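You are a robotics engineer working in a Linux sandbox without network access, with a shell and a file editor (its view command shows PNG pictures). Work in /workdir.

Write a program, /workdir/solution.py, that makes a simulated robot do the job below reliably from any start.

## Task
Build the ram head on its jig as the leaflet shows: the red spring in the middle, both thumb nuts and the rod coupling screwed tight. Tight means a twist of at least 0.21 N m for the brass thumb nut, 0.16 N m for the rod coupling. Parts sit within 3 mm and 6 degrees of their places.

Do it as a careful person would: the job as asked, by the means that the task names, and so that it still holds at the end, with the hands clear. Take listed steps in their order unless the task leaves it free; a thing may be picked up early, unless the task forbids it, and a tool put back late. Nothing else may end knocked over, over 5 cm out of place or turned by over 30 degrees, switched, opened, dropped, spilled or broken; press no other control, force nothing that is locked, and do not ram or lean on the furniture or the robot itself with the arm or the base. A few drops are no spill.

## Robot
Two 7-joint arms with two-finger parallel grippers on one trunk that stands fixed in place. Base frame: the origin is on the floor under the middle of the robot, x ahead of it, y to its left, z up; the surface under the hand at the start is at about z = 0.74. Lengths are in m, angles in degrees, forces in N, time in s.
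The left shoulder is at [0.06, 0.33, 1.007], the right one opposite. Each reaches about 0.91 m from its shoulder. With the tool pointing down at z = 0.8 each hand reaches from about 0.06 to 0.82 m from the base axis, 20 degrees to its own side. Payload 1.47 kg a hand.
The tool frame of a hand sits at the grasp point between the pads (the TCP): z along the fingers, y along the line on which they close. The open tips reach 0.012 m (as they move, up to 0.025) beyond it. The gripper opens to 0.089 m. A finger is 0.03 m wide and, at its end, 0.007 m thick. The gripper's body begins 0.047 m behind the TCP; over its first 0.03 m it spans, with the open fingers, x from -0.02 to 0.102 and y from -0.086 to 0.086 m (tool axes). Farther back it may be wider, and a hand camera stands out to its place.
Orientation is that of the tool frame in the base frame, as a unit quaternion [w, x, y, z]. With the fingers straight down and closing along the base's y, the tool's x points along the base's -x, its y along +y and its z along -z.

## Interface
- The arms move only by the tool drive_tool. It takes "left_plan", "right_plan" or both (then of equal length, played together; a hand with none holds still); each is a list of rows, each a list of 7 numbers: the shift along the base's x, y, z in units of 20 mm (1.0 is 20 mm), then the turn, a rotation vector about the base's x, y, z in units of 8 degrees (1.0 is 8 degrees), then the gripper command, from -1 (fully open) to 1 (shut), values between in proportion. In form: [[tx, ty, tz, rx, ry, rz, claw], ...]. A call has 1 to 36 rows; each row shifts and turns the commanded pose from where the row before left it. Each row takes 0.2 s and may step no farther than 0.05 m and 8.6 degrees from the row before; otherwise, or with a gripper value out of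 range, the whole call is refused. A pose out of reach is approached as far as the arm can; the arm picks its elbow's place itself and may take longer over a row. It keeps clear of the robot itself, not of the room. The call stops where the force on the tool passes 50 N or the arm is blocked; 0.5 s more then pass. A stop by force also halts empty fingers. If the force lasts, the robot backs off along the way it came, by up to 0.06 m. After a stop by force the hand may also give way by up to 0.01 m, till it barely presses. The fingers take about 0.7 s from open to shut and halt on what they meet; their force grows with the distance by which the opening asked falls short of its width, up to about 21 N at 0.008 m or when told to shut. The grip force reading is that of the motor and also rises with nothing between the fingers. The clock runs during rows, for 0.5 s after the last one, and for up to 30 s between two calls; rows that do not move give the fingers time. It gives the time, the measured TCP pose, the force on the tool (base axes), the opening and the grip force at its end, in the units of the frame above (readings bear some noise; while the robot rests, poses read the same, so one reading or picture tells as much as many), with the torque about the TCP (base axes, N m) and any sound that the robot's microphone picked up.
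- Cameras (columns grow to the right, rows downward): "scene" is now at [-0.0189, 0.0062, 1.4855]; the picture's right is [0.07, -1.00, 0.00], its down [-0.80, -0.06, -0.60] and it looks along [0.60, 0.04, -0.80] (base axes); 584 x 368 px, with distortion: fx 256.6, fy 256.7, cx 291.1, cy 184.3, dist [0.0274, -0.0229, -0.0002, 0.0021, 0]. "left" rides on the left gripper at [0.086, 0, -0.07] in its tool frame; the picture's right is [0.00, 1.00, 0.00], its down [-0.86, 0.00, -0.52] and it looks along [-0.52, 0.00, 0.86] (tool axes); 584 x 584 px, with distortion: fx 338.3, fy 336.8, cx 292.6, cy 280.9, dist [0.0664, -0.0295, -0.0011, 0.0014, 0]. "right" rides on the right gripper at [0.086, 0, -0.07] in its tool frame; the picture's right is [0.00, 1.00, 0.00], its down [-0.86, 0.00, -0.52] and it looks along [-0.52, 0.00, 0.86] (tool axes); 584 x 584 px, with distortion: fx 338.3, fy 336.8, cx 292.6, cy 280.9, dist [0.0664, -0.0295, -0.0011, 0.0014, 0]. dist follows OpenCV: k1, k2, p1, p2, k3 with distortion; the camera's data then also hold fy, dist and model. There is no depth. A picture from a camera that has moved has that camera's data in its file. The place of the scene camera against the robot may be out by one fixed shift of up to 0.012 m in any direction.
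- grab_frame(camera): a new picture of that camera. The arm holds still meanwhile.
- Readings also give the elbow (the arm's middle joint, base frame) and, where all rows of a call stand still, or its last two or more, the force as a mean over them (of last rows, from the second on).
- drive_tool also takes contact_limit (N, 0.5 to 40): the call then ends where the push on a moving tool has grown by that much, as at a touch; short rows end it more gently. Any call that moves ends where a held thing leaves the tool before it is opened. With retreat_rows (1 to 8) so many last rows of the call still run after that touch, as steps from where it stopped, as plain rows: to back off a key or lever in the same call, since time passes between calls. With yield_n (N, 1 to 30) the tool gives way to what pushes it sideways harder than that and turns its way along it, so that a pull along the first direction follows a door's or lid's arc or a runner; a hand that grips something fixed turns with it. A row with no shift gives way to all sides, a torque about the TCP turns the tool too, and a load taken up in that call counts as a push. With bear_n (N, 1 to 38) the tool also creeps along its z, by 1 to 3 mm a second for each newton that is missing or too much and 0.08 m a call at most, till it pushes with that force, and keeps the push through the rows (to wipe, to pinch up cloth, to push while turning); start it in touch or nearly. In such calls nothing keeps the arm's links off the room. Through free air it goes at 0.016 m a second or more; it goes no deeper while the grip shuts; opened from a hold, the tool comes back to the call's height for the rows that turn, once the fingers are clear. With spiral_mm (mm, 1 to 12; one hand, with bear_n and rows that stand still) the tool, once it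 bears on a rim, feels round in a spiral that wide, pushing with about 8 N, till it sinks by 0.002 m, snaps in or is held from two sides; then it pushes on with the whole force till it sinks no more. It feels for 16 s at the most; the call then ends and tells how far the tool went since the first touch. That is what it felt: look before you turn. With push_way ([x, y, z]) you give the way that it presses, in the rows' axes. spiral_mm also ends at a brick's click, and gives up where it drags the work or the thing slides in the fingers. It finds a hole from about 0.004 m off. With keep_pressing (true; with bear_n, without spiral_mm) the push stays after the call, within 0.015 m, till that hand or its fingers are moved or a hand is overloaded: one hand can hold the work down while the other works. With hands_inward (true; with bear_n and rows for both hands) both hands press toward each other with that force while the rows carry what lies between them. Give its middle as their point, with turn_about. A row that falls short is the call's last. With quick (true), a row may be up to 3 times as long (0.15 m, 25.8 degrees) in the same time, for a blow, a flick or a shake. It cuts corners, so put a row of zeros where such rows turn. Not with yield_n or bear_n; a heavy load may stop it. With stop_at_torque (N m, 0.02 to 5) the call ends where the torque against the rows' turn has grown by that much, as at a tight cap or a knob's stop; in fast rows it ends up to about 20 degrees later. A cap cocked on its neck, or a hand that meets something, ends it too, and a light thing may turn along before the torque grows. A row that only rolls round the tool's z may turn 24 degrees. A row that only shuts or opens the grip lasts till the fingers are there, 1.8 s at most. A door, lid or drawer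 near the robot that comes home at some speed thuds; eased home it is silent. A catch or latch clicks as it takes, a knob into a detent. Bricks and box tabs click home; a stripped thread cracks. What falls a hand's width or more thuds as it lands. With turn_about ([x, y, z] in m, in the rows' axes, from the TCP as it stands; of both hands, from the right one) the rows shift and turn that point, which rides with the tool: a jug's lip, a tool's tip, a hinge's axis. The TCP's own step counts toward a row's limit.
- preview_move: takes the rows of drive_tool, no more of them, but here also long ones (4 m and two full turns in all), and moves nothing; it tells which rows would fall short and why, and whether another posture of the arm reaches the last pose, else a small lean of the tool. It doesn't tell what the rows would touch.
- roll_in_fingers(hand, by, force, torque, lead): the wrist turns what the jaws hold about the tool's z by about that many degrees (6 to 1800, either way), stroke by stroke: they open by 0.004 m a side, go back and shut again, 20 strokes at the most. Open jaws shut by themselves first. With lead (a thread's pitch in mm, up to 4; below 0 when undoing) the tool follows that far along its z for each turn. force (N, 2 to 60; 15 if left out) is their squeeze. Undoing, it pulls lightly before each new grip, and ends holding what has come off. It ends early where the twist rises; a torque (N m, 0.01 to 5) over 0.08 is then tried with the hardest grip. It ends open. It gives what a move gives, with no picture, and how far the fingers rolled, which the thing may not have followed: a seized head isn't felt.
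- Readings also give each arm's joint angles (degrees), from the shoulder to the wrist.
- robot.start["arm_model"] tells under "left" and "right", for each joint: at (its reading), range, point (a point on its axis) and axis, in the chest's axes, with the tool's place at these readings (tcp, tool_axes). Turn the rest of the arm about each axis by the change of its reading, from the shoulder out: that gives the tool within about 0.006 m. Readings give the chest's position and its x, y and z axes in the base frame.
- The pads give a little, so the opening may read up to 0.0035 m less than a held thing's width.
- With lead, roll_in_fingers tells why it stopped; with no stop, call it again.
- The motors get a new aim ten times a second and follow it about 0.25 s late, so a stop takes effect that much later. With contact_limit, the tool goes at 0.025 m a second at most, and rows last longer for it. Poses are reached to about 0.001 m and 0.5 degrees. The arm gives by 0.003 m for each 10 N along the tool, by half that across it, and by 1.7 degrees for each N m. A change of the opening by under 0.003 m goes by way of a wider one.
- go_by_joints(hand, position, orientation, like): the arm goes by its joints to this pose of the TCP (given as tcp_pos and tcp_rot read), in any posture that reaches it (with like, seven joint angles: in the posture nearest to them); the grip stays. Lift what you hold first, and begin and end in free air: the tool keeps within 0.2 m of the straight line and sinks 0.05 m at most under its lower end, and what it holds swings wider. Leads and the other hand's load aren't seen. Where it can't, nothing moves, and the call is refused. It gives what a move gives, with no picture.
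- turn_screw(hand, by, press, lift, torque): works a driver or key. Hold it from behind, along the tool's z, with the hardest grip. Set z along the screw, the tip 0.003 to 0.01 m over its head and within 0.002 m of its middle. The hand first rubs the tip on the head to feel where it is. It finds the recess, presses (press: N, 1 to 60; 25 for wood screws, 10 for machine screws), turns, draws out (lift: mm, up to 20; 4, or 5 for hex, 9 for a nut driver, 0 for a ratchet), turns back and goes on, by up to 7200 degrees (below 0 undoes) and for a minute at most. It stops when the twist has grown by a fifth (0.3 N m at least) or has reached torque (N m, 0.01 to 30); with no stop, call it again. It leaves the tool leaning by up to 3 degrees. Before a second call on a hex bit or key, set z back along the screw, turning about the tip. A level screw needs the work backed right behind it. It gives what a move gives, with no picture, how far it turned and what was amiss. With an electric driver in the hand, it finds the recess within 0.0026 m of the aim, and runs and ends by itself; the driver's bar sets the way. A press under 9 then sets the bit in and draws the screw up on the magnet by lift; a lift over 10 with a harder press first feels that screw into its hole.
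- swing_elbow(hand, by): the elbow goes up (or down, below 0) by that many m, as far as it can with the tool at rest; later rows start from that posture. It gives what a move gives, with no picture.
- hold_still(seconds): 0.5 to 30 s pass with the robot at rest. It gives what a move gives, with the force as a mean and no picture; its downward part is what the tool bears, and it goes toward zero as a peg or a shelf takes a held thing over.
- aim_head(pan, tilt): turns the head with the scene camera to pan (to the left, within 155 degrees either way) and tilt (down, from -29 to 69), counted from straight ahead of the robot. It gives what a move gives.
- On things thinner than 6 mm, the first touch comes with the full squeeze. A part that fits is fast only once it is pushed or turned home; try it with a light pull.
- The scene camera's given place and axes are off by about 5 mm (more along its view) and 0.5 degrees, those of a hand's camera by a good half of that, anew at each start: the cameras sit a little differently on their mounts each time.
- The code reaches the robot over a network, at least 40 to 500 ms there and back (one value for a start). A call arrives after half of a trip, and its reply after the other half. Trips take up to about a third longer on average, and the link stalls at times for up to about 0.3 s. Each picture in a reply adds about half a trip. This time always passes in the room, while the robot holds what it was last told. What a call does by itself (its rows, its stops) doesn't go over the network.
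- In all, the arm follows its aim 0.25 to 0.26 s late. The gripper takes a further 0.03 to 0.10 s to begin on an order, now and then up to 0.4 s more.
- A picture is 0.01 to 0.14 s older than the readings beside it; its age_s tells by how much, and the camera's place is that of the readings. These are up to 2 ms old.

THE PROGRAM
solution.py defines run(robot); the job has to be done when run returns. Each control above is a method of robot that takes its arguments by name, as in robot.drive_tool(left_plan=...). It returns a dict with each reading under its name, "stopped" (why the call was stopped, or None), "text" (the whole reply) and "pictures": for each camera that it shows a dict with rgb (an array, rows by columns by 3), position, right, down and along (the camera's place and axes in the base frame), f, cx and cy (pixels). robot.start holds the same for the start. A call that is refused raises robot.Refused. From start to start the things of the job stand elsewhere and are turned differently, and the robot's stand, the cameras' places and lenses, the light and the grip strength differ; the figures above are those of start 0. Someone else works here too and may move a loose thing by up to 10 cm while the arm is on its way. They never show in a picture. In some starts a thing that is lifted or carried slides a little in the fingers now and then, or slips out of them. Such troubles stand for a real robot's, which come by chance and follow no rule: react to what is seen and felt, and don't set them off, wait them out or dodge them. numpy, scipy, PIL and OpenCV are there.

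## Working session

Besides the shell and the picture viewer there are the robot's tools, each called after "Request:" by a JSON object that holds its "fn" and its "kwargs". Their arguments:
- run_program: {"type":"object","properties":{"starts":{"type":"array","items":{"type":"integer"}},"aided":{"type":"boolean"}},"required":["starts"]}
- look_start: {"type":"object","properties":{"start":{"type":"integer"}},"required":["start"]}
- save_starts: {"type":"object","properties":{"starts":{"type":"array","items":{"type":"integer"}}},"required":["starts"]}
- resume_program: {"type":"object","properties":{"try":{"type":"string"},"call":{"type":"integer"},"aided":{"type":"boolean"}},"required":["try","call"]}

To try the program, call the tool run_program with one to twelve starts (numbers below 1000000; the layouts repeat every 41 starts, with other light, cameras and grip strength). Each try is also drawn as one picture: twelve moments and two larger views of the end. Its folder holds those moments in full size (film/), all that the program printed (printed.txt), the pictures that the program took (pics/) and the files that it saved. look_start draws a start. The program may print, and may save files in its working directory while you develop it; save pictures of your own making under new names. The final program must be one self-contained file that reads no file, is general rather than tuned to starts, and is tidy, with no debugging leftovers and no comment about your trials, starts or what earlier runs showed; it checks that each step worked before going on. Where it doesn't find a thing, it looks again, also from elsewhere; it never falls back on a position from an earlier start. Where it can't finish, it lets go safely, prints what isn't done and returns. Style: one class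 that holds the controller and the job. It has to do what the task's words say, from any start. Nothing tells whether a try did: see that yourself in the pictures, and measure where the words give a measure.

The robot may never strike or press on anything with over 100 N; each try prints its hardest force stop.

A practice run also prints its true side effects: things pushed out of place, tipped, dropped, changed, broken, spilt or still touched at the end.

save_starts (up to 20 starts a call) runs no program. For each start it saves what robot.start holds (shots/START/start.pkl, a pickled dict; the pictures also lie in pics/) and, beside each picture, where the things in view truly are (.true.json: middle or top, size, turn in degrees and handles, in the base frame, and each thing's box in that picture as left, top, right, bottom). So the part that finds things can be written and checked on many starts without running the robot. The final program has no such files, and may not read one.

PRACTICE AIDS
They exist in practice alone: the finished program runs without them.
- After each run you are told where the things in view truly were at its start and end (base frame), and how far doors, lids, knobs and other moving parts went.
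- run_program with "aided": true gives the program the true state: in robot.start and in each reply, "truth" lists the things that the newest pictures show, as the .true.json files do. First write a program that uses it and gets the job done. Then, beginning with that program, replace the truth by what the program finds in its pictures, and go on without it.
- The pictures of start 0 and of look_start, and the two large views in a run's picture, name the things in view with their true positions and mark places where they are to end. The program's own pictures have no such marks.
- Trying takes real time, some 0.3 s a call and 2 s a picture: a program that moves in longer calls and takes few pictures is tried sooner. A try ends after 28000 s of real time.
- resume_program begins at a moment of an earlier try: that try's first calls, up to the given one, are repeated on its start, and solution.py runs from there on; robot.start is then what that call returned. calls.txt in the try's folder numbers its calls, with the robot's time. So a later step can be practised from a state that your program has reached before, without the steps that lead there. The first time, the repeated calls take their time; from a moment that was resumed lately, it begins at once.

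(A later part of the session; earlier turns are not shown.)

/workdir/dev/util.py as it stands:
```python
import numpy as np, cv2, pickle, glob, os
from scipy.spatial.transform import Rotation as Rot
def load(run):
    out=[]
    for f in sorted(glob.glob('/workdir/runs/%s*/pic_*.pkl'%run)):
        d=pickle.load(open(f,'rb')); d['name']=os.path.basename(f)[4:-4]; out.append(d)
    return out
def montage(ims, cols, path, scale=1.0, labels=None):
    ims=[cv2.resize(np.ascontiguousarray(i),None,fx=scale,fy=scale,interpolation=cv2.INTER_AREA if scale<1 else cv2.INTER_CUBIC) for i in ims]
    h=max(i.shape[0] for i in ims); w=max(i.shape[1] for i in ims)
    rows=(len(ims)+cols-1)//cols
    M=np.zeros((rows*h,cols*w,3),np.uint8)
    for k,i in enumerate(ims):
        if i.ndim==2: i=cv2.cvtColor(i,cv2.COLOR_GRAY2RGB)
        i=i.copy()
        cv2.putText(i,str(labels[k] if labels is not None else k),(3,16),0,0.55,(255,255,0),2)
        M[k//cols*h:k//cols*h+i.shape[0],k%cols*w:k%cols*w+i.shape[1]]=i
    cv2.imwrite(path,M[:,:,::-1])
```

Request:
{"fn": "run_program", "kwargs": {"starts": [2,7,8,14,15,18], "aided": true}}

```text
start 2: the program ran to its end; ended at 70 s after 45 calls; force stops 0; side effects: none; picture: runs/006_start2/film.png
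truly, at the start (base frame, m): ram punch middle [0.494, 0.237, 0.77], turned 85.0 degrees; red spring middle [0.538, -0.118, 0.752], turned -113.0 degrees; ram punch middle [0.653, 0.191, 0.75], turned 29.0 degrees; yellow spring middle [0.633, -0.275, 0.752], turned -128.0 degrees; ram punch middle [0.579, 0.164, 0.77], turned 73.0 degrees; yellow spring middle [0.698, -0.072, 0.752], turned -103.0 degrees; ram punch middle [0.653, 0.424, 0.774], turned 24.0 degrees; yellow spring middle [0.795, -0.065, 0.752], turned -61.0 degrees; ram punch middle [0.575, 0.031, 0.77], turned -38.0 degrees; yellow spring middle [0.713, -0.128, 0.752], turned -75.0 degrees; ram punch middle [0.561, 0.105, 0.77], turned 62.0 degrees; yellow spring middle [0.646, -0.082, 0.752], turned -103.0 degrees; ram punch middle [0.71, 0.451, 0.77], turned -47.0 degrees; yellow spring middle [0.622, -0.146, 0.752], turned -106.0 degrees; ram back plate middle [0.818, 0.275, 0.76], turned -79.0 degrees; spacer sleeve middle [0.515, 0.173, 0.758], turned 64.0 degrees
truly, at the end (base frame, m): ram punch middle [0.494, 0.237, 0.77], turned 85.0 degrees; red spring middle [0.538, -0.118, 0.752], turned -113.0 degrees; ram punch middle [0.653, 0.191, 0.75], turned 29.0 degrees; yellow spring middle [0.633, -0.275, 0.752], turned -128.0 degrees; ram punch middle [0.579, 0.164, 0.77], turned 73.0 degrees; yellow spring middle [0.698, -0.072, 0.752], turned -103.0 degrees; ram punch middle [0.653, 0.424, 0.774], turned 24.0 degrees; yellow spring middle [0.795, -0.065, 0.752], turned -61.0 degrees; ram punch middle [0.575, 0.031, 0.77], turned -38.0 degrees; yellow spring middle [0.713, -0.128, 0.752], turned -75.0 degrees; ram punch middle [0.561, 0.105, 0.77], turned 62.0 degrees; yellow spring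 middle [0.646, -0.082, 0.752], turned -103.0 degrees; ram punch middle [0.71, 0.451, 0.77], turned -47.0 degrees; yellow spring middle [0.622, -0.146, 0.752], turned -106.0 degrees; ram back plate middle [0.818, 0.275, 0.76], turned -79.0 degrees; spacer sleeve middle [0.515, 0.173, 0.758], turned 64.0 degrees
8, -32.3, 94.2, -77.5] 3.1
right [ 0.4  -0.35  1.05] -90 0 err [-0.1  0.3  0.2] [27.7, -30.3, -24.3, 128.6, -11.9, 79.7, -81.3] 6.2
right [ 0.5   -0.47   1.003] -180 5 err [0.2 0.3 0.2] [10.9, -6.9, -27.9, 118.7, -2.1, 62.9, -16.1] 9.3
right [ 0.5   -0.28   1.003] -180 5 err [-0.   1.8 -0.9] [19.5, -10.3, -11.7, 123.2, -3.3, 61.8, 9.1] 11.6
right [ 0.5   -0.09   1.003] -180 5 err [-1.3 -1.5  1.1] [28.3, 1.1, 1.3, 110.7, -3.0, 63.9, 31.1] 13.8
right [ 0.67  -0.09   0.973] -180 35 err [ 1.5 -0.1 -0.2] [31.5, 17.4, -9.0, 106.7, -23.8, 25.7, 42.3] 15.7
right [ 0.67  -0.28   0.973] -180 35 err [-0.   0.2  0.4] [12.6, 8.3, -8.0, 121.0, -7.1, 15.8, 11.5] 18.0
right [ 0.67  -0.47   0.973] -180 35 err [ 0.3 -0.1  0.4] [-10.1, 11.1, -3.4, 116.1, 24.1, 19.9, -33.3] 20.3
right [0.64  0.027 0.922] -229 0 err [-0.4  0.6 -0.3] [33.0, 48.0, -2.6, 54.0, 1.9, 77.9, 79.3] 24.0
right [0.628 0.015 0.888] -149 30 err [ 0.  -0.8  0.4] [19.6, 26.5, 11.8, 107.8, -14.0, 16.6, 10.0] 27.4
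right [0.644 0.02  0.922] -69 0 err [ 0.2 -0.4 -0.2] [16.7, 51.4, 29.5, 52.8, -23.2, 80.7, -71.1] 30.7
right [0.659 0.028 0.912] -4 0 err [ 0.6  0.1 -0.3] [17.9, 60.1, 36.2, 40.2, -30.5, 85.9, -135.7] 33.5
right [ 0.33 -0.45  1.05] -90 0 err [-1.  -0.8  0.6] [-40.8, -37.2, 12.1, 135.0, 7.4, 81.9, -122.2] 37.6
left [0.4  0.35 1.05] 90 0 err [ 1.4 -0.9  1.1] [53.2, -38.9, -41.0, 127.2, -24.8, 84.9, -68.5] 39.1
left [0.5   0.47  1.003] 180 5 err [-0.6  1.1 -0.6] [38.5, -11.0, -53.3, 119.2, -8.7, 62.8, -10.8] 42.1
left [0.5   0.28  1.003] 180 5 err [ 0.2 -0.6 -0.1] [46.4, -12.7, -36.6, 122.9, -9.6, 62.6, 13.9] 44.3
left [0.5   0.09  1.003] 180 5 err [-1.  -0.2 -0.7] [53.4, 1.4, -24.0, 110.8, -2.1, 63.4, 30.2] 46.6
left [0.67  0.09  0.973] 180 35 err [-0.2 -0.3  0.1] [53.1, 19.6, -32.2, 107.8, -9.4, 23.8, 33.1] 48.6
left [0.67  0.28  0.973] 180 35 err [1.1 0.  0.7] [32.6, 9.5, -28.0, 121.0, 3.0, 15.4, 3.8] 50.9
left [0.67  0.47  0.973] 180 35 err [-0.4  1.7  0.3] [7.0, 12.1, -21.4, 115.2, 32.0, 22.2, -39.0] 53.2
left [0.635 0.084 0.922] 237 0 err [-0.6 -1.2  0.8] [42.5, 35.7, -27.1, 78.4, 16.3, 70.0, 71.3] 56.3
left [0.622 0.093 0.888] 157 30 err [ 0.4  1.5 -0.2] [31.2, 17.5, -8.1, 121.4, 9.3, 11.4, -7.5] 59.6
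left [0.638 0.091 0.922] 77 0 err [ 0.4 -1.7  0.5] [16.6, 33.4, 8.3, 78.5, -5.0, 68.6, -77.4] 62.9
left [0.654 0.085 0.912] 12 0 err [-0.2  0.4 -1. ] [10.5, 38.5, 17.7, 73.5, -11.5, 69.8, -139.4] 65.7
left [0.33 0.45 1.05] 90 0 err [1.3 0.3 0.8] [-18.0, -35.9, -4.4, 134.8, -2.5, 81.2, -111.0] 69.4

start 7: the program ran to its end; ended at 69 s after 45 calls; force stops 0; side effects: none; picture: runs/006_start7/film.png
truly, at the start (base frame, m): ram punch middle [0.457, 0.134, 0.77], turned 139.0 degrees; red spring middle [0.503, -0.281, 0.752], turned -104.0 degrees; ram punch middle [0.783, 0.317, 0.77], turned 32.0 degrees; yellow spring middle [0.73, -0.465, 0.752], turned -80.0 degrees; ram punch middle [0.61, -0.189, 0.77], turned 11.0 degrees; yellow spring middle [0.588, -0.112, 0.752], turned -99.0 degrees; ram punch middle [0.609, -0.064, 0.77], turned 49.0 degrees; yellow spring middle [0.669, -0.266, 0.752], turned -110.0 degrees; ram punch middle [0.413, 0.182, 0.77], turned 106.0 degrees; yellow spring middle [0.681, -0.361, 0.752], turned -127.0 degrees; ram punch middle [0.581, 0.019, 0.77], turned 162.0 degrees; yellow spring middle [0.548, -0.153, 0.752], turned -77.0 degrees; ram punch middle [0.73, 0.312, 0.77], turned 24.0 degrees; yellow spring middle [0.572, -0.29, 0.752], turned -168.0 degrees; ram back plate middle [0.793, 0.166, 0.76], turned -171.0 degrees; spacer sleeve middle [0.662, -0.445, 0.758], turned 48.0 degrees
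truly, at the end (base frame, m): ram punch middle [0.457, 0.134, 0.77], turned 139.0 degrees; red spring middle [0.503, -0.281, 0.752], turned -104.0 degrees; ram punch middle [0.783, 0.317, 0.77], turned 32.0 degrees; yellow spring middle [0.73, -0.465, 0.752], turned -80.0 degrees; ram punch middle [0.61, -0.189, 0.77], turned 11.0 degrees; yellow spring middle [0.588, -0.112, 0.752], turned -99.0 degrees; ram punch middle [0.609, -0.064, 0.77], turned 49.0 degrees; yellow spring middle [0.669, -0.266, 0.752], turned -110.0 degrees; ram punch middle [0.413, 0.182, 0.77], turned 106.0 degrees; yellow spring middle [0.681, -0.361, 0.752], turned -127.0 degrees; ram punch middle [0.581, 0.019, 0.77], turned 162.0 degrees; yellow spring middle [0.548, -0.153, 0.752], turned -77.0 degrees; ram punch middle [0.73, 0.312, 0.77], turned 24.0 degrees; yellow spring middle [0.572, -0.29, 0.752], turned -168.0 degrees; ram back plate middle [0.793, 0.166, 0.76], turned -171.0 degrees; spacer sleeve middle [0.662, -0.445, 0.758], turned 48.0 degrees
 3.1
right [ 0.4  -0.35  1.05] -90 0 err [-0.8  0.2  1.4] [47.1, -36.9, -37.5, 127.9, -21.4, 83.1, -71.7] 6.2
right [ 0.5   -0.47   1.003] -180 5 err [ 1.5 -1.1 -1.3] [32.0, -8.6, -47.9, 118.6, -5.6, 62.8, -13.5] 9.5
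right [ 0.5   -0.28   1.003] -180 5 err [-0.4  1.3  0.1] [41.3, -11.9, -31.9, 122.9, -8.0, 62.7, 13.0] 11.7
right [ 0.5   -0.09   1.003] -180 5 err [0.8 0.  3.1] [48.6, 1.8, -19.2, 109.6, -2.1, 64.5, 30.0] 13.9
right [ 0.67  -0.09   0.973] -180 35 err [-2.2 -2.1 -1.2] [48.5, 18.3, -27.2, 108.5, -14.2, 23.8, 36.3] 15.9
right [ 0.67  -0.28   0.973] -180 35 err [-0.4  1.2 -0. ] [28.2, 8.9, -23.5, 121.4, 0.1, 15.2, 6.0] 18.1
right [ 0.67  -0.47   0.973] -180 35 err [0.3 0.3 0.2] [3.2, 11.8, -17.2, 115.4, 30.3, 21.6, -37.8] 20.4
right [ 0.647 -0.1    0.922] -239 0 err [-0.3  0.1  0. ] [38.2, 35.8, -23.9, 77.4, 14.7, 69.7, 72.1] 23.5
right [ 0.633 -0.109  0.888] -159 30 err [ 0.9  1.  -0.1] [27.5, 18.3, -6.1, 120.1, 6.5, 11.9, -4.7] 26.9
right [ 0.649 -0.107  0.922] -79 0 err [ 1.  -1.3 -0.8] [12.4, 34.4, 11.5, 77.5, -6.8, 68.6, -77.0] 30.3
right [ 0.666 -0.101  0.912] -14 0 err [-0.2  0.5  0.2] [6.0, 40.1, 22.5, 71.8, -15.3, 70.8, -137.6] 33.1
right [ 0.33 -0.45  1.05] -90 0 err [-1.2 -0.7  1.1] [-23.7, -36.2, -0.4, 135.1, -0.1, 81.3, -114.0] 36.7
left [0.4  0.35 1.05] 90 0 err [-1.  -0.9 -0.9] [29.7, -30.9, -25.5, 128.9, -13.1, 79.8, -80.2] 38.4
left [0.5   0.47  1.003] 180 5 err [ 2.6  1.5 -0.3] [13.0, -6.8, -30.1, 118.7, -1.9, 62.2, -16.2] 41.5
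left [0.5   0.28  1.003] 180 5 err [-1.3 -2.  -2.2] [21.4, -10.6, -13.3, 123.8, -4.0, 61.5, 9.9] 43.6
left [0.5   0.09  1.003] 180 5 err [1.7 3.  1.8] [30.0, 1.6, -0.9, 109.9, -2.4, 64.3, 30.0] 45.8
left [0.67  0.09  0.973] 180 35 err [ 0.2 -3.8 -1.7] [34.3, 17.8, -11.5, 106.7, -24.4, 25.6, 43.8] 47.8
left [0.67  0.28  0.973] 180 35 err [-0.2  4.  -0.4] [13.3, 8.3, -9.1, 121.2, -5.2, 15.8, 9.3] 50.0
left [0.67  0.47  0.973] 180 35 err [-0.2 -0.7 -0.9] [-8.8, 11.2, -4.7, 116.1, 25.0, 20.2, -34.2] 52.4
left [ 0.652 -0.044  0.922] 228 0 err [-0.5 -2.4  3.1] [33.6, 60.4, -3.8, 31.7, 3.3, 88.2, 79.8] 56.0
left [ 0.641 -0.032  0.888] 148 30 err [-1.8  0.5  0.3] [22.5, 29.5, 10.0, 103.1, -12.6, 18.0, 8.5] 59.4
left [ 0.656 -0.037  0.922] 68 0 err [ 0.7 -0.2 -1.8] [24.3, 61.7, 25.4, 32.2, -22.4, 89.0, -74.2] 62.9
left [ 0.671 -0.046  0.912] 3 0 err [-8.6  5.8  5.2] [27.3, 68.8, 26.4, 19.1, -24.5, 93.6, -103.5] 64.8
left [0.33 0.45 1.05] 90 0 err [-1.3  1.   0.5] [-30.0, -36.4, 4.3, 135.2, 2.5, 81.3, -116.8] 69.3

start 8: the program ran to its end; ended at 63 s after 45 calls; force stops 0; side effects: none; picture: runs/006_start8/film.png
truly, at the start (base frame, m): ram punch middle [0.656, 0.176, 0.77], turned -57.0 degrees; red spring middle [0.616, -0.387, 0.752], turned -172.0 degrees; ram punch middle [0.845, -0.086, 0.77], turned 108.0 degrees; yellow spring middle [0.657, -0.549, 0.752], turned -144.0 degrees; ram punch middle [0.479, 0.015, 0.77], turned -108.0 degrees; yellow spring middle [0.71, -0.235, 0.752], turned -92.0 degrees; ram punch middle [0.536, -0.034, 0.77], turned -163.0 degrees; yellow spring middle [0.6, -0.269, 0.752], turned -86.0 degrees; ram punch middle [0.647, 0.221, 0.77], turned -173.0 degrees; yellow spring middle [0.575, -0.351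, 0.752], turned -77.0 degrees; ram punch middle [0.628, 0.312, 0.77], turned 105.0 degrees; yellow spring middle [0.477, -0.205, 0.752], turned -63.0 degrees; ram punch middle [0.544, -0.081, 0.77], turned 88.0 degrees; yellow spring middle [0.424, -0.158, 0.752], turned -74.0 degrees; ram back plate middle [0.774, 0.127, 0.76], turned 78.0 degrees; spacer sleeve middle [0.401, -0.229, 0.758], turned 32.0 degrees
truly, at the end (base frame, m): ram punch middle [0.656, 0.176, 0.77], turned -57.0 degrees; red spring middle [0.616, -0.387, 0.752], turned -172.0 degrees; ram punch middle [0.845, -0.086, 0.77], turned 108.0 degrees; yellow spring middle [0.657, -0.549, 0.752], turned -144.0 degrees; ram punch middle [0.479, 0.015, 0.77], turned -108.0 degrees; yellow spring middle [0.71, -0.235, 0.752], turned -92.0 degrees; ram punch middle [0.536, -0.034, 0.77], turned -163.0 degrees; yellow spring middle [0.6, -0.269, 0.752], turned -86.0 degrees; ram punch middle [0.647, 0.221, 0.77], turned -173.0 degrees; yellow spring middle [0.575, -0.351, 0.752], turned -77.0 degrees; ram punch middle [0.628, 0.312, 0.77], turned 105.0 degrees; yellow spring middle [0.477, -0.205, 0.752], turned -63.0 degrees; ram punch middle [0.544, -0.081, 0.77], turned 88.0 degrees; yellow spring middle [0.424, -0.158, 0.752], turned -74.0 degrees; ram back plate middle [0.774, 0.127, 0.76], turned 78.0 degrees; spacer sleeve middle [0.401, -0.229, 0.758], turned 32.0 degrees
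.7, -99.1] 3.0
right [ 0.4  -0.35  1.05] -90 0 err [ 0.  -0.2 -0.1] [32.6, -31.6, -27.8, 128.6, -14.3, 80.2, -78.9] 6.0
right [ 0.5   -0.47   1.003] -180 5 err [-0.1 -0.6 -0.3] [17.3, -7.5, -34.0, 118.9, -3.3, 62.6, -15.2] 9.0
right [ 0.5   -0.28   1.003] -180 5 err [-0.1  0.3  0. ] [25.2, -10.8, -17.1, 123.4, -4.5, 61.8, 9.7] 11.1
right [ 0.5   -0.09   1.003] -180 5 err [0.3 0.2 0.2] [33.7, 1.6, -4.2, 110.2, -2.2, 63.8, 30.6] 13.1
right [ 0.67  -0.09   0.973] -180 35 err [-0.   0.4 -1.2] [36.4, 17.6, -14.0, 107.2, -22.8, 25.2, 42.3] 14.8
right [ 0.67  -0.28   0.973] -180 35 err [-0.3  0.4  0.5] [16.3, 8.3, -11.7, 121.2, -4.7, 15.7, 9.3] 16.8
right [ 0.67  -0.47   0.973] -180 35 err [-0.2 -1.1  1.2] [-6.7, 11.1, -7.1, 115.9, 26.4, 20.6, -35.4] 18.7
right [ 0.595 -0.105  0.922] -238 0 err [-0.8  1.3 -2.1] [29.5, 23.5, -7.9, 94.0, 3.4, 62.7, 78.4] 21.4
right [ 0.582 -0.115  0.888] -158 30 err [ 1.  -1.4  1.3] [16.8, 10.1, 5.1, 131.4, -3.9, 8.9, 2.8] 24.4
right [ 0.598 -0.112  0.922] -78 0 err [-0.2  0.4 -0.5] [6.8, 24.4, 18.5, 93.7, -8.5, 63.4, -74.5] 27.5
right [ 0.614 -0.107  0.912] -13 0 err [-0.4  0.4  0. ] [-0.4, 30.3, 28.6, 88.8, -15.5, 65.1, -136.0] 30.0
right [ 0.33 -0.45  1.05] -90 0 err [0.5 0.3 0.5] [-30.3, -36.4, 4.6, 135.2, 3.0, 81.0, -117.1] 33.2
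left [0.4  0.35 1.05] 90 0 err [ 1.  -0.9  0.8] [12.6, -27.3, -12.6, 128.3, -5.6, 78.8, -87.5] 34.8
left [0.5   0.47  1.003] 180 5 err [-0.6  0.4 -1.2] [-3.3, -6.5, -14.2, 119.3, -0.7, 62.4, -17.3] 37.7
left [0.5   0.28  1.003] 180 5 err [-0.   0.4 -0.2] [6.2, -10.2, 0.4, 123.3, -0.6, 61.7, 6.8] 39.7
left [0.5   0.09  1.003] 180 5 err [-1.  -0.3 -0.3] [16.1, 1.3, 13.7, 110.7, -3.2, 63.6, 31.1] 41.7
left [0.67  0.09  0.973] 180 35 err [ 0.4 -0.7  0.4] [18.0, 17.3, 6.0, 106.2, -33.1, 27.7, 48.9] 43.5
left [0.67  0.28  0.973] 180 35 err [-1.4  1.3  0.2] [-2.5, 8.2, 7.1, 121.0, -11.7, 16.3, 14.4] 45.5
left [0.67  0.47  0.973] 180 35 err [ 0.5 -1.5 -0.3] [-23.5, 11.3, 10.5, 116.5, 17.5, 19.2, -28.3] 47.4
left [ 0.602 -0.045  0.922] 226 0 err [1.2 0.5 0.5] [28.1, 42.1, 10.8, 64.5, -7.6, 74.3, 83.5] 50.7
left [ 0.591 -0.033  0.888] 146 30 err [ 0.3 -0.3  0.1] [9.8, 25.0, 24.6, 112.2, -27.4, 16.5, 19.9] 53.7
left [ 0.606 -0.039  0.922] 66 0 err [-1.  -0.3  0. ] [9.5, 47.9, 43.1, 65.0, -31.2, 77.7, -65.6] 57.0
left [ 0.62  -0.048  0.912] 1 0 err [ 1.1  0.4 -0.4] [9.5, 56.5, 51.7, 56.0, -41.3, 82.9, -129.3] 59.5
left [0.33 0.45 1.05] 90 0 err [-1.5 -0.5  0.2] [-59.1, -41.2, 24.9, 134.7, 15.9, 84.3, -131.3] 63.2

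start 14: the program ran to its end; ended at 63 s after 45 calls; force stops 0; side effects: none; picture: runs/006_start14/film.png
truly, at the start (base frame, m): ram punch middle [0.461, -0.087, 0.77], turned -70.0 degrees; red spring middle [0.434, -0.41, 0.752], turned -70.0 degrees; ram punch middle [0.443, 0.003, 0.77], turned -126.0 degrees; yellow spring middle [0.518, -0.376, 0.752], turned -98.0 degrees; ram punch middle [0.621, 0.135, 0.77], turned -171.0 degrees; yellow spring middle [0.534, -0.154, 0.752], turned -77.0 degrees; ram punch middle [0.552, 0.091, 0.75], turned 156.0 degrees; yellow spring middle [0.602, -0.225, 0.752], turned -59.0 degrees; ram punch middle [0.457, 0.064, 0.77], turned -50.0 degrees; yellow spring middle [0.663, -0.321, 0.752], turned -115.0 degrees; ram punch middle [0.654, 0.18, 0.77], turned -127.0 degrees; yellow spring middle [0.411, -0.084, 0.752], turned -77.0 degrees; ram punch middle [0.71, 0.13, 0.77], turned 67.0 degrees; yellow spring middle [0.421, -0.16, 0.752], turned 69.0 degrees; ram back plate middle [0.724, 0.347, 0.76], turned 156.0 degrees; spacer sleeve middle [0.725, -0.026, 0.758], turned 102.0 degrees
truly, at the end (base frame, m): ram punch middle [0.461, -0.087, 0.77], turned -70.0 degrees; red spring middle [0.434, -0.41, 0.752], turned -70.0 degrees; ram punch middle [0.443, 0.003, 0.77], turned -126.0 degrees; yellow spring middle [0.518, -0.376, 0.752], turned -98.0 degrees; ram punch middle [0.621, 0.135, 0.77], turned -171.0 degrees; yellow spring middle [0.534, -0.154, 0.752], turned -77.0 degrees; ram punch middle [0.552, 0.091, 0.75], turned 156.0 degrees; yellow spring middle [0.602, -0.225, 0.752], turned -59.0 degrees; ram punch middle [0.457, 0.064, 0.77], turned -50.0 degrees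; yellow spring middle [0.663, -0.321, 0.752], turned -115.0 degrees; ram punch middle [0.654, 0.18, 0.77], turned -127.0 degrees; yellow spring middle [0.411, -0.084, 0.752], turned -77.0 degrees; ram punch middle [0.71, 0.13, 0.77], turned 67.0 degrees; yellow spring middle [0.421, -0.16, 0.752], turned 69.0 degrees; ram back plate middle [0.724, 0.347, 0.76], turned 156.0 degrees; spacer sleeve middle [0.725, -0.026, 0.758], turned 102.0 degrees
, -90.4] 3.1
right [ 0.4  -0.35  1.05] -90 0 err [ 0.8 -0.9  0.5] [46.3, -36.1, -37.2, 127.9, -21.1, 82.7, -72.3] 6.0
right [ 0.5   -0.47   1.003] -180 5 err [-0.7 -0.2 -0.7] [30.7, -9.3, -46.5, 119.2, -5.9, 62.6, -13.1] 9.0
right [ 0.5   -0.28   1.003] -180 5 err [ 0.4  1.3 -0.8] [39.6, -11.7, -30.3, 123.0, -7.8, 62.3, 12.5] 10.9
right [ 0.5   -0.09   1.003] -180 5 err [-1.6 -1.5  2.6] [46.9, 1.0, -17.6, 110.6, -2.2, 64.0, 30.4] 12.8
right [ 0.67  -0.09   0.973] -180 35 err [-0.   2.2  2.2] [47.9, 18.6, -26.3, 107.4, -14.5, 24.3, 36.7] 14.5
right [ 0.67  -0.28   0.973] -180 35 err [ 1.4  0.3 -1.3] [27.0, 9.3, -22.3, 120.9, 0.6, 15.5, 5.4] 16.5
right [ 0.67  -0.47   0.973] -180 35 err [-0.  -1.1 -1.5] [1.8, 11.8, -15.8, 115.6, 30.6, 21.2, -38.3] 18.5
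right [ 0.533 -0.058  0.922] -230 0 err [-1.7  1.1 -0.5] [43.0, 17.3, -14.5, 103.1, 5.3, 60.7, 76.6] 21.5
right [ 0.521 -0.069  0.888] -150 30 err [ 2.3 -0.4  0.6] [33.8, 4.8, -4.0, 138.9, 3.9, 6.3, -3.4] 24.6
right [ 0.536 -0.064  0.922] -70 0 err [-0.8 -1.4  0.1] [24.6, 16.3, 5.1, 103.8, -2.0, 59.9, -78.8] 27.7
right [ 0.552 -0.056  0.912] -5 0 err [-0.1  0.4 -0.7] [19.4, 21.1, 11.2, 99.2, -4.5, 60.5, -142.8] 30.2
right [ 0.33 -0.45  1.05] -90 0 err [-0.9 -0.1  2.1] [-9.1, -37.4, -10.8, 135.1, -6.7, 81.7, -106.5] 33.3
left [0.4  0.35 1.05] 90 0 err [ 1.4  2.  -1.9] [29.2, -30.4, -25.8, 128.7, -12.8, 79.5, -80.8] 34.8
left [0.5   0.47  1.003] 180 5 err [ 0.1 -0.7  2. ] [12.6, -7.2, -29.4, 118.7, -2.3, 63.0, -15.6] 37.7
left [0.5   0.28  1.003] 180 5 err [-0.8 -1.3 -0.2] [21.0, -10.4, -13.3, 123.1, -3.3, 62.2, 9.1] 39.6
left [0.5   0.09  1.003] 180 5 err [ 1.2  0.4 -0.3] [29.9, 1.9, -0.3, 109.9, -2.9, 64.1, 30.8] 41.5
left [0.67  0.09  0.973] 180 35 err [-1.2 -0.7  1. ] [32.7, 17.0, -10.0, 107.3, -24.8, 25.6, 43.3] 43.2
left [0.67  0.28  0.973] 180 35 err [-0.3  0.6  0.4] [12.8, 8.3, -8.3, 121.0, -6.5, 16.0, 10.9] 45.2
left [0.67  0.47  0.973] 180 35 err [-1.7  3.3 -0.9] [-10.3, 11.1, -3.6, 116.2, 25.2, 20.3, -34.8] 47.3
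left [0.535 0.01  0.922] 226 0 err [ 1.7 -3.3 -0.6] [30.5, 22.7, 4.3, 94.7, -2.0, 62.8, 81.8] 50.5
left [0.524 0.022 0.888] 146 30 err [-0.   0.7  0.9] [16.5, 9.2, 16.0, 133.4, -9.2, 7.9, 6.7] 53.6
left [0.539 0.016 0.922] 66 0 err [ 1.1  0.3 -0.7] [6.3, 25.1, 32.2, 95.6, -14.6, 63.3, -70.9] 56.7
left [0.554 0.007 0.912] 1 0 err [-1.1  0.7 -0.1] [0.2, 31.8, 41.8, 91.4, -22.8, 65.5, -131.2] 59.2
left [0.33 0.45 1.05] 90 0 err [-0.4 -0.4  2. ] [-37.8, -37.1, 10.1, 135.0, 6.1, 81.7, -120.5] 62.5

start 15: the program ran to its end; ended at 64 s after 45 calls; force stops 0; side effects: none; picture: runs/006_start15/film.png
truly, at the start (base frame, m): ram punch middle [0.349, 0.173, 0.77], turned 125.0 degrees; red spring middle [0.593, -0.392, 0.752], turned -108.0 degrees; ram punch middle [0.428, 0.174, 0.77], turned 138.0 degrees; yellow spring middle [0.492, -0.349, 0.752], turned -112.0 degrees; ram punch middle [0.433, 0.322, 0.77], turned -156.0 degrees; yellow spring middle [0.568, -0.234, 0.752], turned -108.0 degrees; ram punch middle [0.518, 0.038, 0.75], turned -4.0 degrees; yellow spring middle [0.556, -0.289, 0.752], turned -90.0 degrees; ram punch middle [0.501, 0.353, 0.77], turned 135.0 degrees; yellow spring middle [0.679, -0.279, 0.752], turned -62.0 degrees; ram punch middle [0.454, -0.059, 0.77], turned -5.0 degrees; yellow spring middle [0.502, -0.123, 0.752], turned -88.0 degrees; ram punch middle [0.718, 0.29, 0.77], turned -172.0 degrees; yellow spring middle [0.491, -0.286, 0.752], turned -115.0 degrees; ram back plate middle [0.698, 0.143, 0.76], turned 166.0 degrees; spacer sleeve middle [0.659, -0.431, 0.758], turned 120.0 degrees
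truly, at the end (base frame, m): ram punch middle [0.349, 0.173, 0.77], turned 125.0 degrees; red spring middle [0.593, -0.392, 0.752], turned -108.0 degrees; ram punch middle [0.428, 0.174, 0.77], turned 138.0 degrees; yellow spring middle [0.492, -0.349, 0.752], turned -112.0 degrees; ram punch middle [0.433, 0.322, 0.77], turned -156.0 degrees; yellow spring middle [0.568, -0.234, 0.752], turned -108.0 degrees; ram punch middle [0.518, 0.038, 0.75], turned -4.0 degrees; yellow spring middle [0.556, -0.289, 0.752], turned -90.0 degrees; ram punch middle [0.501, 0.353, 0.77], turned 135.0 degrees; yellow spring middle [0.679, -0.279, 0.752], turned -62.0 degrees; ram punch middle [0.454, -0.059, 0.77], turned -5.0 degrees; yellow spring middle [0.502, -0.123, 0.752], turned -88.0 degrees; ram punch middle [0.718, 0.29, 0.77], turned -172.0 degrees; yellow spring middle [0.491, -0.286, 0.752], turned -115.0 degrees; ram back plate middle [0.698, 0.143, 0.76], turned 166.0 degrees; spacer sleeve middle [0.659, -0.431, 0.758], turned 120.0 degrees
 88.9, -85.4] 3.0
right [ 0.4  -0.35  1.05] -90 0 err [-0.9 -1.5  0.4] [10.8, -27.8, -11.6, 128.9, -5.2, 78.5, -88.3] 6.0
right [ 0.5   -0.47   1.003] -180 5 err [ 0.7  0.  -0.2] [-4.8, -6.0, -12.9, 118.6, -0.1, 62.8, -17.7] 9.0
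right [ 0.5   -0.28   1.003] -180 5 err [-1.6  1.4 -1.8] [5.0, -10.4, 1.7, 123.8, -0.1, 61.5, 6.7] 11.0
right [ 0.5   -0.09   1.003] -180 5 err [ 1.2 -2.1  0.6] [14.9, 1.5, 14.8, 110.3, -3.5, 63.9, 30.9] 12.9
right [ 0.67  -0.09   0.973] -180 35 err [0.1 2.1 1.3] [17.0, 17.3, 7.2, 105.9, -33.2, 28.3, 48.7] 14.7
right [ 0.67  -0.28   0.973] -180 35 err [ 2.3 -2.3  2.7] [-3.3, 8.5, 7.7, 120.3, -12.6, 16.4, 15.2] 16.8
right [ 0.67  -0.47   0.973] -180 35 err [-2.3  1.2 -2.1] [-24.5, 11.0, 11.5, 117.1, 17.9, 19.0, -29.3] 18.9
right [ 0.54  -0.106  0.922] -235 0 err [-0.6  0.9  0.6] [12.6, 13.8, 13.7, 107.7, -4.1, 58.7, 83.5] 21.7
right [ 0.527 -0.116  0.888] -155 30 err [ 0.5 -1.  -1.4] [5.8, 2.4, 18.1, 142.2, -3.9, 6.0, 2.9] 24.8
right [ 0.543 -0.113  0.922] -75 0 err [0.5 0.9 0.8] [2.2, 14.9, 24.0, 107.2, -6.9, 59.2, -75.4] 28.0
right [ 0.559 -0.106  0.912] -10 0 err [-0.2 -0.4  0.3] [-6.9, 20.8, 35.1, 103.6, -13.7, 59.9, -136.1] 30.5
right [ 0.33 -0.45  1.05] -90 0 err [-0.5  2.5 -0.3] [-34.5, -36.8, 7.8, 135.3, 5.0, 81.5, -118.9] 33.5
left [0.4  0.35 1.05] 90 0 err [-1.1 -1.3  0. ] [39.3, -33.7, -32.2, 128.5, -17.5, 81.3, -75.9] 35.0
left [0.5   0.47  1.003] 180 5 err [0.9 1.5 0.1] [22.2, -7.8, -38.7, 118.8, -3.8, 62.5, -14.6] 38.0
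left [0.5   0.28  1.003] 180 5 err [ 0.1 -3.2 -0.9] [29.7, -10.7, -21.1, 123.1, -5.2, 62.0, 10.8] 40.0
left [0.5   0.09  1.003] 180 5 err [-1.5  2.2  0.1] [37.7, 1.0, -8.3, 110.9, -2.5, 63.7, 30.4] 42.1
left [0.67  0.09  0.973] 180 35 err [ 0.9 -0.1  0.5] [41.1, 17.9, -19.2, 107.4, -20.1, 24.6, 40.6] 43.8
left [0.67  0.28  0.973] 180 35 err [-1.6 -0.8 -0.7] [21.1, 8.4, -16.4, 121.7, -3.7, 15.1, 9.0] 45.9
left [0.67  0.47  0.973] 180 35 err [2.7 2.4 1.2] [-3.0, 11.9, -11.0, 114.8, 27.6, 21.6, -36.4] 48.1
left [ 0.547 -0.041  0.922] 223 0 err [-0.3 -1.6 -1.6] [41.4, 30.2, -5.3, 83.7, 3.0, 66.4, 78.8] 51.4
left [ 0.537 -0.028  0.888] 143 30 err [1.  2.2 1.4] [26.7, 15.2, 9.4, 124.5, -8.3, 10.7, 6.2] 54.6
left [ 0.552 -0.035  0.922] 63 0 err [ 0.7  0.2 -0.3] [14.9, 32.9, 28.9, 83.4, -16.2, 67.8, -70.8] 57.7
left [ 0.566 -0.044  0.912] -2 0 err [-0.2 -0.8  0.1] [10.3, 40.3, 38.7, 77.3, -25.4, 71.3, -131.4] 60.3
left [0.33 0.45 1.05] 90 0 err [-0.6  1.6 -2.1] [-34.3, -36.8, 7.4, 135.8, 4.4, 80.6, -119.0] 64.0

start 18: the program ran to its end; ended at 74 s after 45 calls; force stops 0; side effects: none; picture: runs/006_start18/film.png
truly, at the start (base frame, m): ram punch middle [0.345, 0.235, 0.77], turned 175.0 degrees; red spring middle [0.415, -0.43, 0.752], turned 142.0 degrees; ram punch middle [0.556, 0.242, 0.77], turned -27.0 degrees; yellow spring middle [0.519, -0.503, 0.752], turned -81.0 degrees; ram punch middle [0.569, 0.318, 0.77], turned 21.0 degrees; yellow spring middle [0.661, -0.276, 0.752], turned -94.0 degrees; ram punch middle [0.487, -0.097, 0.75], turned 94.0 degrees; yellow spring middle [0.55, -0.303, 0.752], turned -109.0 degrees; ram punch middle [0.477, 0.132, 0.77], turned -152.0 degrees; yellow spring middle [0.658, -0.389,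 0.752], turned -103.0 degrees; ram punch middle [0.451, -0.053, 0.77], turned -41.0 degrees; yellow spring middle [0.488, -0.279, 0.752], turned -83.0 degrees; ram punch middle [0.672, 0.28, 0.77], turned -14.0 degrees; yellow spring middle [0.399, -0.285, 0.752], turned -112.0 degrees; ram back plate middle [0.714, 0.087, 0.76], turned -90.0 degrees; spacer sleeve middle [0.611, -0.396, 0.758], turned -145.0 degrees
truly, at the end (base frame, m): ram punch middle [0.345, 0.235, 0.77], turned 175.0 degrees; red spring middle [0.415, -0.43, 0.752], turned 142.0 degrees; ram punch middle [0.556, 0.242, 0.77], turned -27.0 degrees; yellow spring middle [0.519, -0.503, 0.752], turned -81.0 degrees; ram punch middle [0.569, 0.318, 0.77], turned 21.0 degrees; yellow spring middle [0.661, -0.276, 0.752], turned -94.0 degrees; ram punch middle [0.487, -0.097, 0.75], turned 94.0 degrees; yellow spring middle [0.55, -0.303, 0.752], turned -109.0 degrees; ram punch middle [0.477, 0.132, 0.77], turned -152.0 degrees; yellow spring middle [0.658, -0.389, 0.752], turned -103.0 degrees; ram punch middle [0.451, -0.053, 0.77], turned -41.0 degrees; yellow spring middle [0.488, -0.279, 0.752], turned -83.0 degrees; ram punch middle [0.672, 0.28, 0.77], turned -14.0 degrees; yellow spring middle [0.399, -0.285, 0.752], turned -112.0 degrees; ram back plate middle [0.714, 0.087, 0.76], turned -90.0 degrees; spacer sleeve middle [0.611, -0.396, 0.758], turned -145.0 degrees
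, -86.1] 3.1
right [ 0.4  -0.35  1.05] -90 0 err [-0.1 -0.9 -0.3] [23.1, -29.6, -20.9, 129.0, -10.3, 78.9, -83.1] 6.3
right [ 0.5   -0.47   1.003] -180 5 err [0.2 0.2 0.5] [6.9, -6.8, -24.2, 118.9, -1.2, 62.5, -16.6] 9.5
right [ 0.5   -0.28   1.003] -180 5 err [ 0.6  1.  -1.4] [15.8, -10.1, -8.5, 123.2, -2.3, 61.8, 8.3] 11.8
right [ 0.5   -0.09   1.003] -180 5 err [-0.1  0.3  1.1] [25.0, 1.5, 4.6, 110.1, -2.8, 64.2, 30.7] 14.3
right [ 0.67  -0.09   0.973] -180 35 err [-0.3 -0.5  0.1] [28.3, 17.0, -5.4, 106.9, -27.1, 26.3, 45.2] 16.6
right [ 0.67  -0.28   0.973] -180 35 err [-0.  -0.4 -0.5] [8.5, 8.4, -3.9, 121.1, -8.6, 15.6, 12.0] 19.1
right [ 0.67  -0.47   0.973] -180 35 err [ 0.7 -0.4  0.5] [-13.7, 11.2, 0.2, 115.7, 22.5, 20.4, -32.1] 21.7
right [ 0.544 -0.151  0.922] -240 0 err [-0.1  0.9 -0.8] [19.4, 11.5, 1.1, 110.4, -0.5, 58.2, 80.7] 24.8
right [ 0.531 -0.159  0.888] -160 30 err [-0.4 -1.   0.5] [18.2, -0.4, 1.8, 145.1, 1.8, 5.6, -1.8] 28.4
right [ 0.547 -0.158  0.922] -80 0 err [ 0.3  0.1 -0.7] [17.0, 11.2, 2.6, 111.0, -0.3, 57.6, -80.2] 31.9
right [ 0.563 -0.153  0.912] -15 0 err [ 0.   0.5 -0.2] [10.8, 15.5, 9.6, 106.9, -3.3, 58.2, -143.1] 34.9
right [ 0.33 -0.45  1.05] -90 0 err [ 0.2 -0.8 -0.4] [-12.7, -37.0, -8.3, 135.6, -5.2, 80.8, -108.6] 38.3
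left [0.4  0.35 1.05] 90 0 err [0.4 0.9 0. ] [36.5, -32.6, -30.6, 128.4, -16.4, 80.7, -77.2] 40.0
left [0.5   0.47  1.003] 180 5 err [0.6 0.3 0. ] [21.0, -7.9, -37.6, 119.1, -3.4, 62.4, -15.3] 43.2
left [0.5   0.28  1.003] 180 5 err [-0.2 -2.  -0.3] [28.6, -10.5, -20.1, 122.7, -5.2, 62.5, 11.1] 45.5
left [0.5   0.09  1.003] 180 5 err [-0.2  1.   0.7] [36.8, 1.3, -7.2, 110.6, -2.8, 63.7, 30.7] 48.0
left [0.67  0.09  0.973] 180 35 err [0.1 0.2 1.2] [39.7, 17.6, -17.8, 107.4, -19.6, 24.8, 39.5] 50.1
left [0.67  0.28  0.973] 180 35 err [-0.1  0.3 -0.5] [19.9, 8.7, -15.3, 121.0, -3.1, 15.9, 8.4] 52.6
left [0.67  0.47  0.973] 180 35 err [-0.8 -0.3 -1.3] [-3.5, 11.3, -10.1, 116.0, 27.3, 20.6, -35.6] 55.0
left [ 0.555 -0.088  0.922] 220 0 err [ 1.1 -1.2  1.1] [42.9, 38.9, -4.1, 69.2, 2.3, 72.2, 79.3] 59.1
left [ 0.546 -0.075  0.888] 140 30 err [-0.6  0.3  0.3] [28.7, 21.1, 10.8, 116.1, -12.2, 13.4, 8.9] 62.7
left [ 0.56  -0.082  0.922] 60 0 err [ 0.2 -0.2 -0.2] [20.2, 41.9, 30.6, 69.6, -20.8, 73.8, -69.8] 66.2
left [ 0.574 -0.092  0.912] -5 0 err [ 0.8 -0.6 -0.1] [17.6, 49.4, 39.5, 62.3, -29.7, 77.4, -131.9] 69.3
left [0.33 0.45 1.05] 90 0 err [-0.7 -0.   0.2] [-37.5, -36.7, 9.9, 135.0, 5.9, 81.8, -120.7] 74.2
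```

```bash
cd /workdir; ls runs; cat runs/*start7/printed.txt | cut -c1-200
```

```text
002_start1
003_start0
004_start0
005_start0
006_start14
006_start15
006_start18
006_start2
006_start7
006_start8
left [0.33 0.45 1.05] 90 0 err [-0.8  0.9  1.8] [21.0, -44.6, -30.9, 134.0, -21.2, 86.6, -90.6] 3.1
right [ 0.4  -0.35  1.05] -90 0 err [-0.8  0.2  1.4] [47.1, -36.9, -37.5, 127.9, -21.4, 83.1, -71.7] 6.2
right [ 0.5   -0.47   1.003] -180 5 err [ 1.5 -1.1 -1.3] [32.0, -8.6, -47.9, 118.6, -5.6, 62.8, -13.5] 9.5
right [ 0.5   -0.28   1.003] -180 5 err [-0.4  1.3  0.1] [41.3, -11.9, -31.9, 122.9, -8.0, 62.7, 13.0] 11.7
right [ 0.5   -0.09   1.003] -180 5 err [0.8 0.  3.1] [48.6, 1.8, -19.2, 109.6, -2.1, 64.5, 30.0] 13.9
right [ 0.67  -0.09   0.973] -180 35 err [-2.2 -2.1 -1.2] [48.5, 18.3, -27.2, 108.5, -14.2, 23.8, 36.3] 15.9
right [ 0.67  -0.28   0.973] -180 35 err [-0.4  1.2 -0. ] [28.2, 8.9, -23.5, 121.4, 0.1, 15.2, 6.0] 18.1
right [ 0.67  -0.47   0.973] -180 35 err [0.3 0.3 0.2] [3.2, 11.8, -17.2, 115.4, 30.3, 21.6, -37.8] 20.4
right [ 0.647 -0.1    0.922] -239 0 err [-0.3  0.1  0. ] [38.2, 35.8, -23.9, 77.4, 14.7, 69.7, 72.1] 23.5
right [ 0.633 -0.109  0.888] -159 30 err [ 0.9  1.  -0.1] [27.5, 18.3, -6.1, 120.1, 6.5, 11.9, -4.7] 26.9
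right [ 0.649 -0.107  0.922] -79 0 err [ 1.  -1.3 -0.8] [12.4, 34.4, 11.5, 77.5, -6.8, 68.6, -77.0] 30.3
right [ 0.666 -0.101  0.912] -14 0 err [-0.2  0.5  0.2] [6.0, 40.1, 22.5, 71.8, -15.3, 70.8, -137.6] 33.1
right [ 0.33 -0.45  1.05] -90 0 err [-1.2 -0.7  1.1] [-23.7, -36.2, -0.4, 135.1, -0.1, 81.3, -114.0] 36.7
left [0.4  0.35 1.05] 90 0 err [-1.  -0.9 -0.9] [29.7, -30.9, -25.5, 128.9, -13.1, 79.8, -80.2] 38.4
left [0.5   0.47  1.003] 180 5 err [ 2.6  1.5 -0.3] [13.0, -6.8, -30.1, 118.7, -1.9, 62.2, -16.2] 41.5
left [0.5   0.28  1.003] 180 5 err [-1.3 -2.  -2.2] [21.4, -10.6, -13.3, 123.8, -4.0, 61.5, 9.9] 43.6
left [0.5   0.09  1.003] 180 5 err [1.7 3.  1.8] [30.0, 1.6, -0.9, 109.9, -2.4, 64.3, 30.0] 45.8
left [0.67  0.09  0.973] 180 35 err [ 0.2 -3.8 -1.7] [34.3, 17.8, -11.5, 106.7, -24.4, 25.6, 43.8] 47.8
left [0.67  0.28  0.973] 180 35 err [-0.2  4.  -0.4] [13.3, 8.3, -9.1, 121.2, -5.2, 15.8, 9.3] 50.0
left [0.67  0.47  0.973] 180 35 err [-0.2 -0.7 -0.9] [-8.8, 11.2, -4.7, 116.1, 25.0, 20.2, -34.2] 52.4
left [ 0.652 -0.044  0.922] 228 0 err [-0.5 -2.4  3.1] [33.6, 60.4, -3.8, 31.7, 3.3, 88.2, 79.8] 56.0
left [ 0.641 -0.032  0.888] 148 30 err [-1.8  0.5  0.3] [22.5, 29.5, 10.0, 103.1, -12.6, 18.0, 8.5] 59.4
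left [ 0.656 -0.037  0.922] 68 0 err [ 0.7 -0.2 -1.8] [24.3, 61.7, 25.4, 32.2, -22.4, 89.0, -74.2] 62.9
left [ 0.671 -0.046  0.912] 3 0 err [-8.6  5.8  5.2] [27.3, 68.8, 26.4, 19.1, -24.5, 93.6, -103.5] 64.8
left [0.33 0.45 1.05] 90 0 err [-1.3  1.   0.5] [-30.0, -36.4, 4.3, 135.2, 2.5, 81.3, -116.8] 69.3
```

```bash
cd /workdir
python3 - <<'EOF'
import sys; sys.path.insert(0,'/workdir/dev')
from util import *
ims=[];lab=[]
for s,idx in ((18,(1,2,3,4)),(2,(11,12,13,16)),(15,(2,12,17,18))):
    D=load('006_start%d/../006_start%d'%(s,s)) if False else [pickle.load(open(f,'rb')) for f in sorted(glob.glob('/workdir/runs/006_start%d/pic_*.pkl'%s))]
    ims+=[D[i]['pic']['rgb'] for i in idx]; lab+=['%d:%d'%(s,i) for i in idx]
montage(ims,4,'/workdir/pics/m1.png',0.66,lab)
EOF
```

```text
(no output)
```

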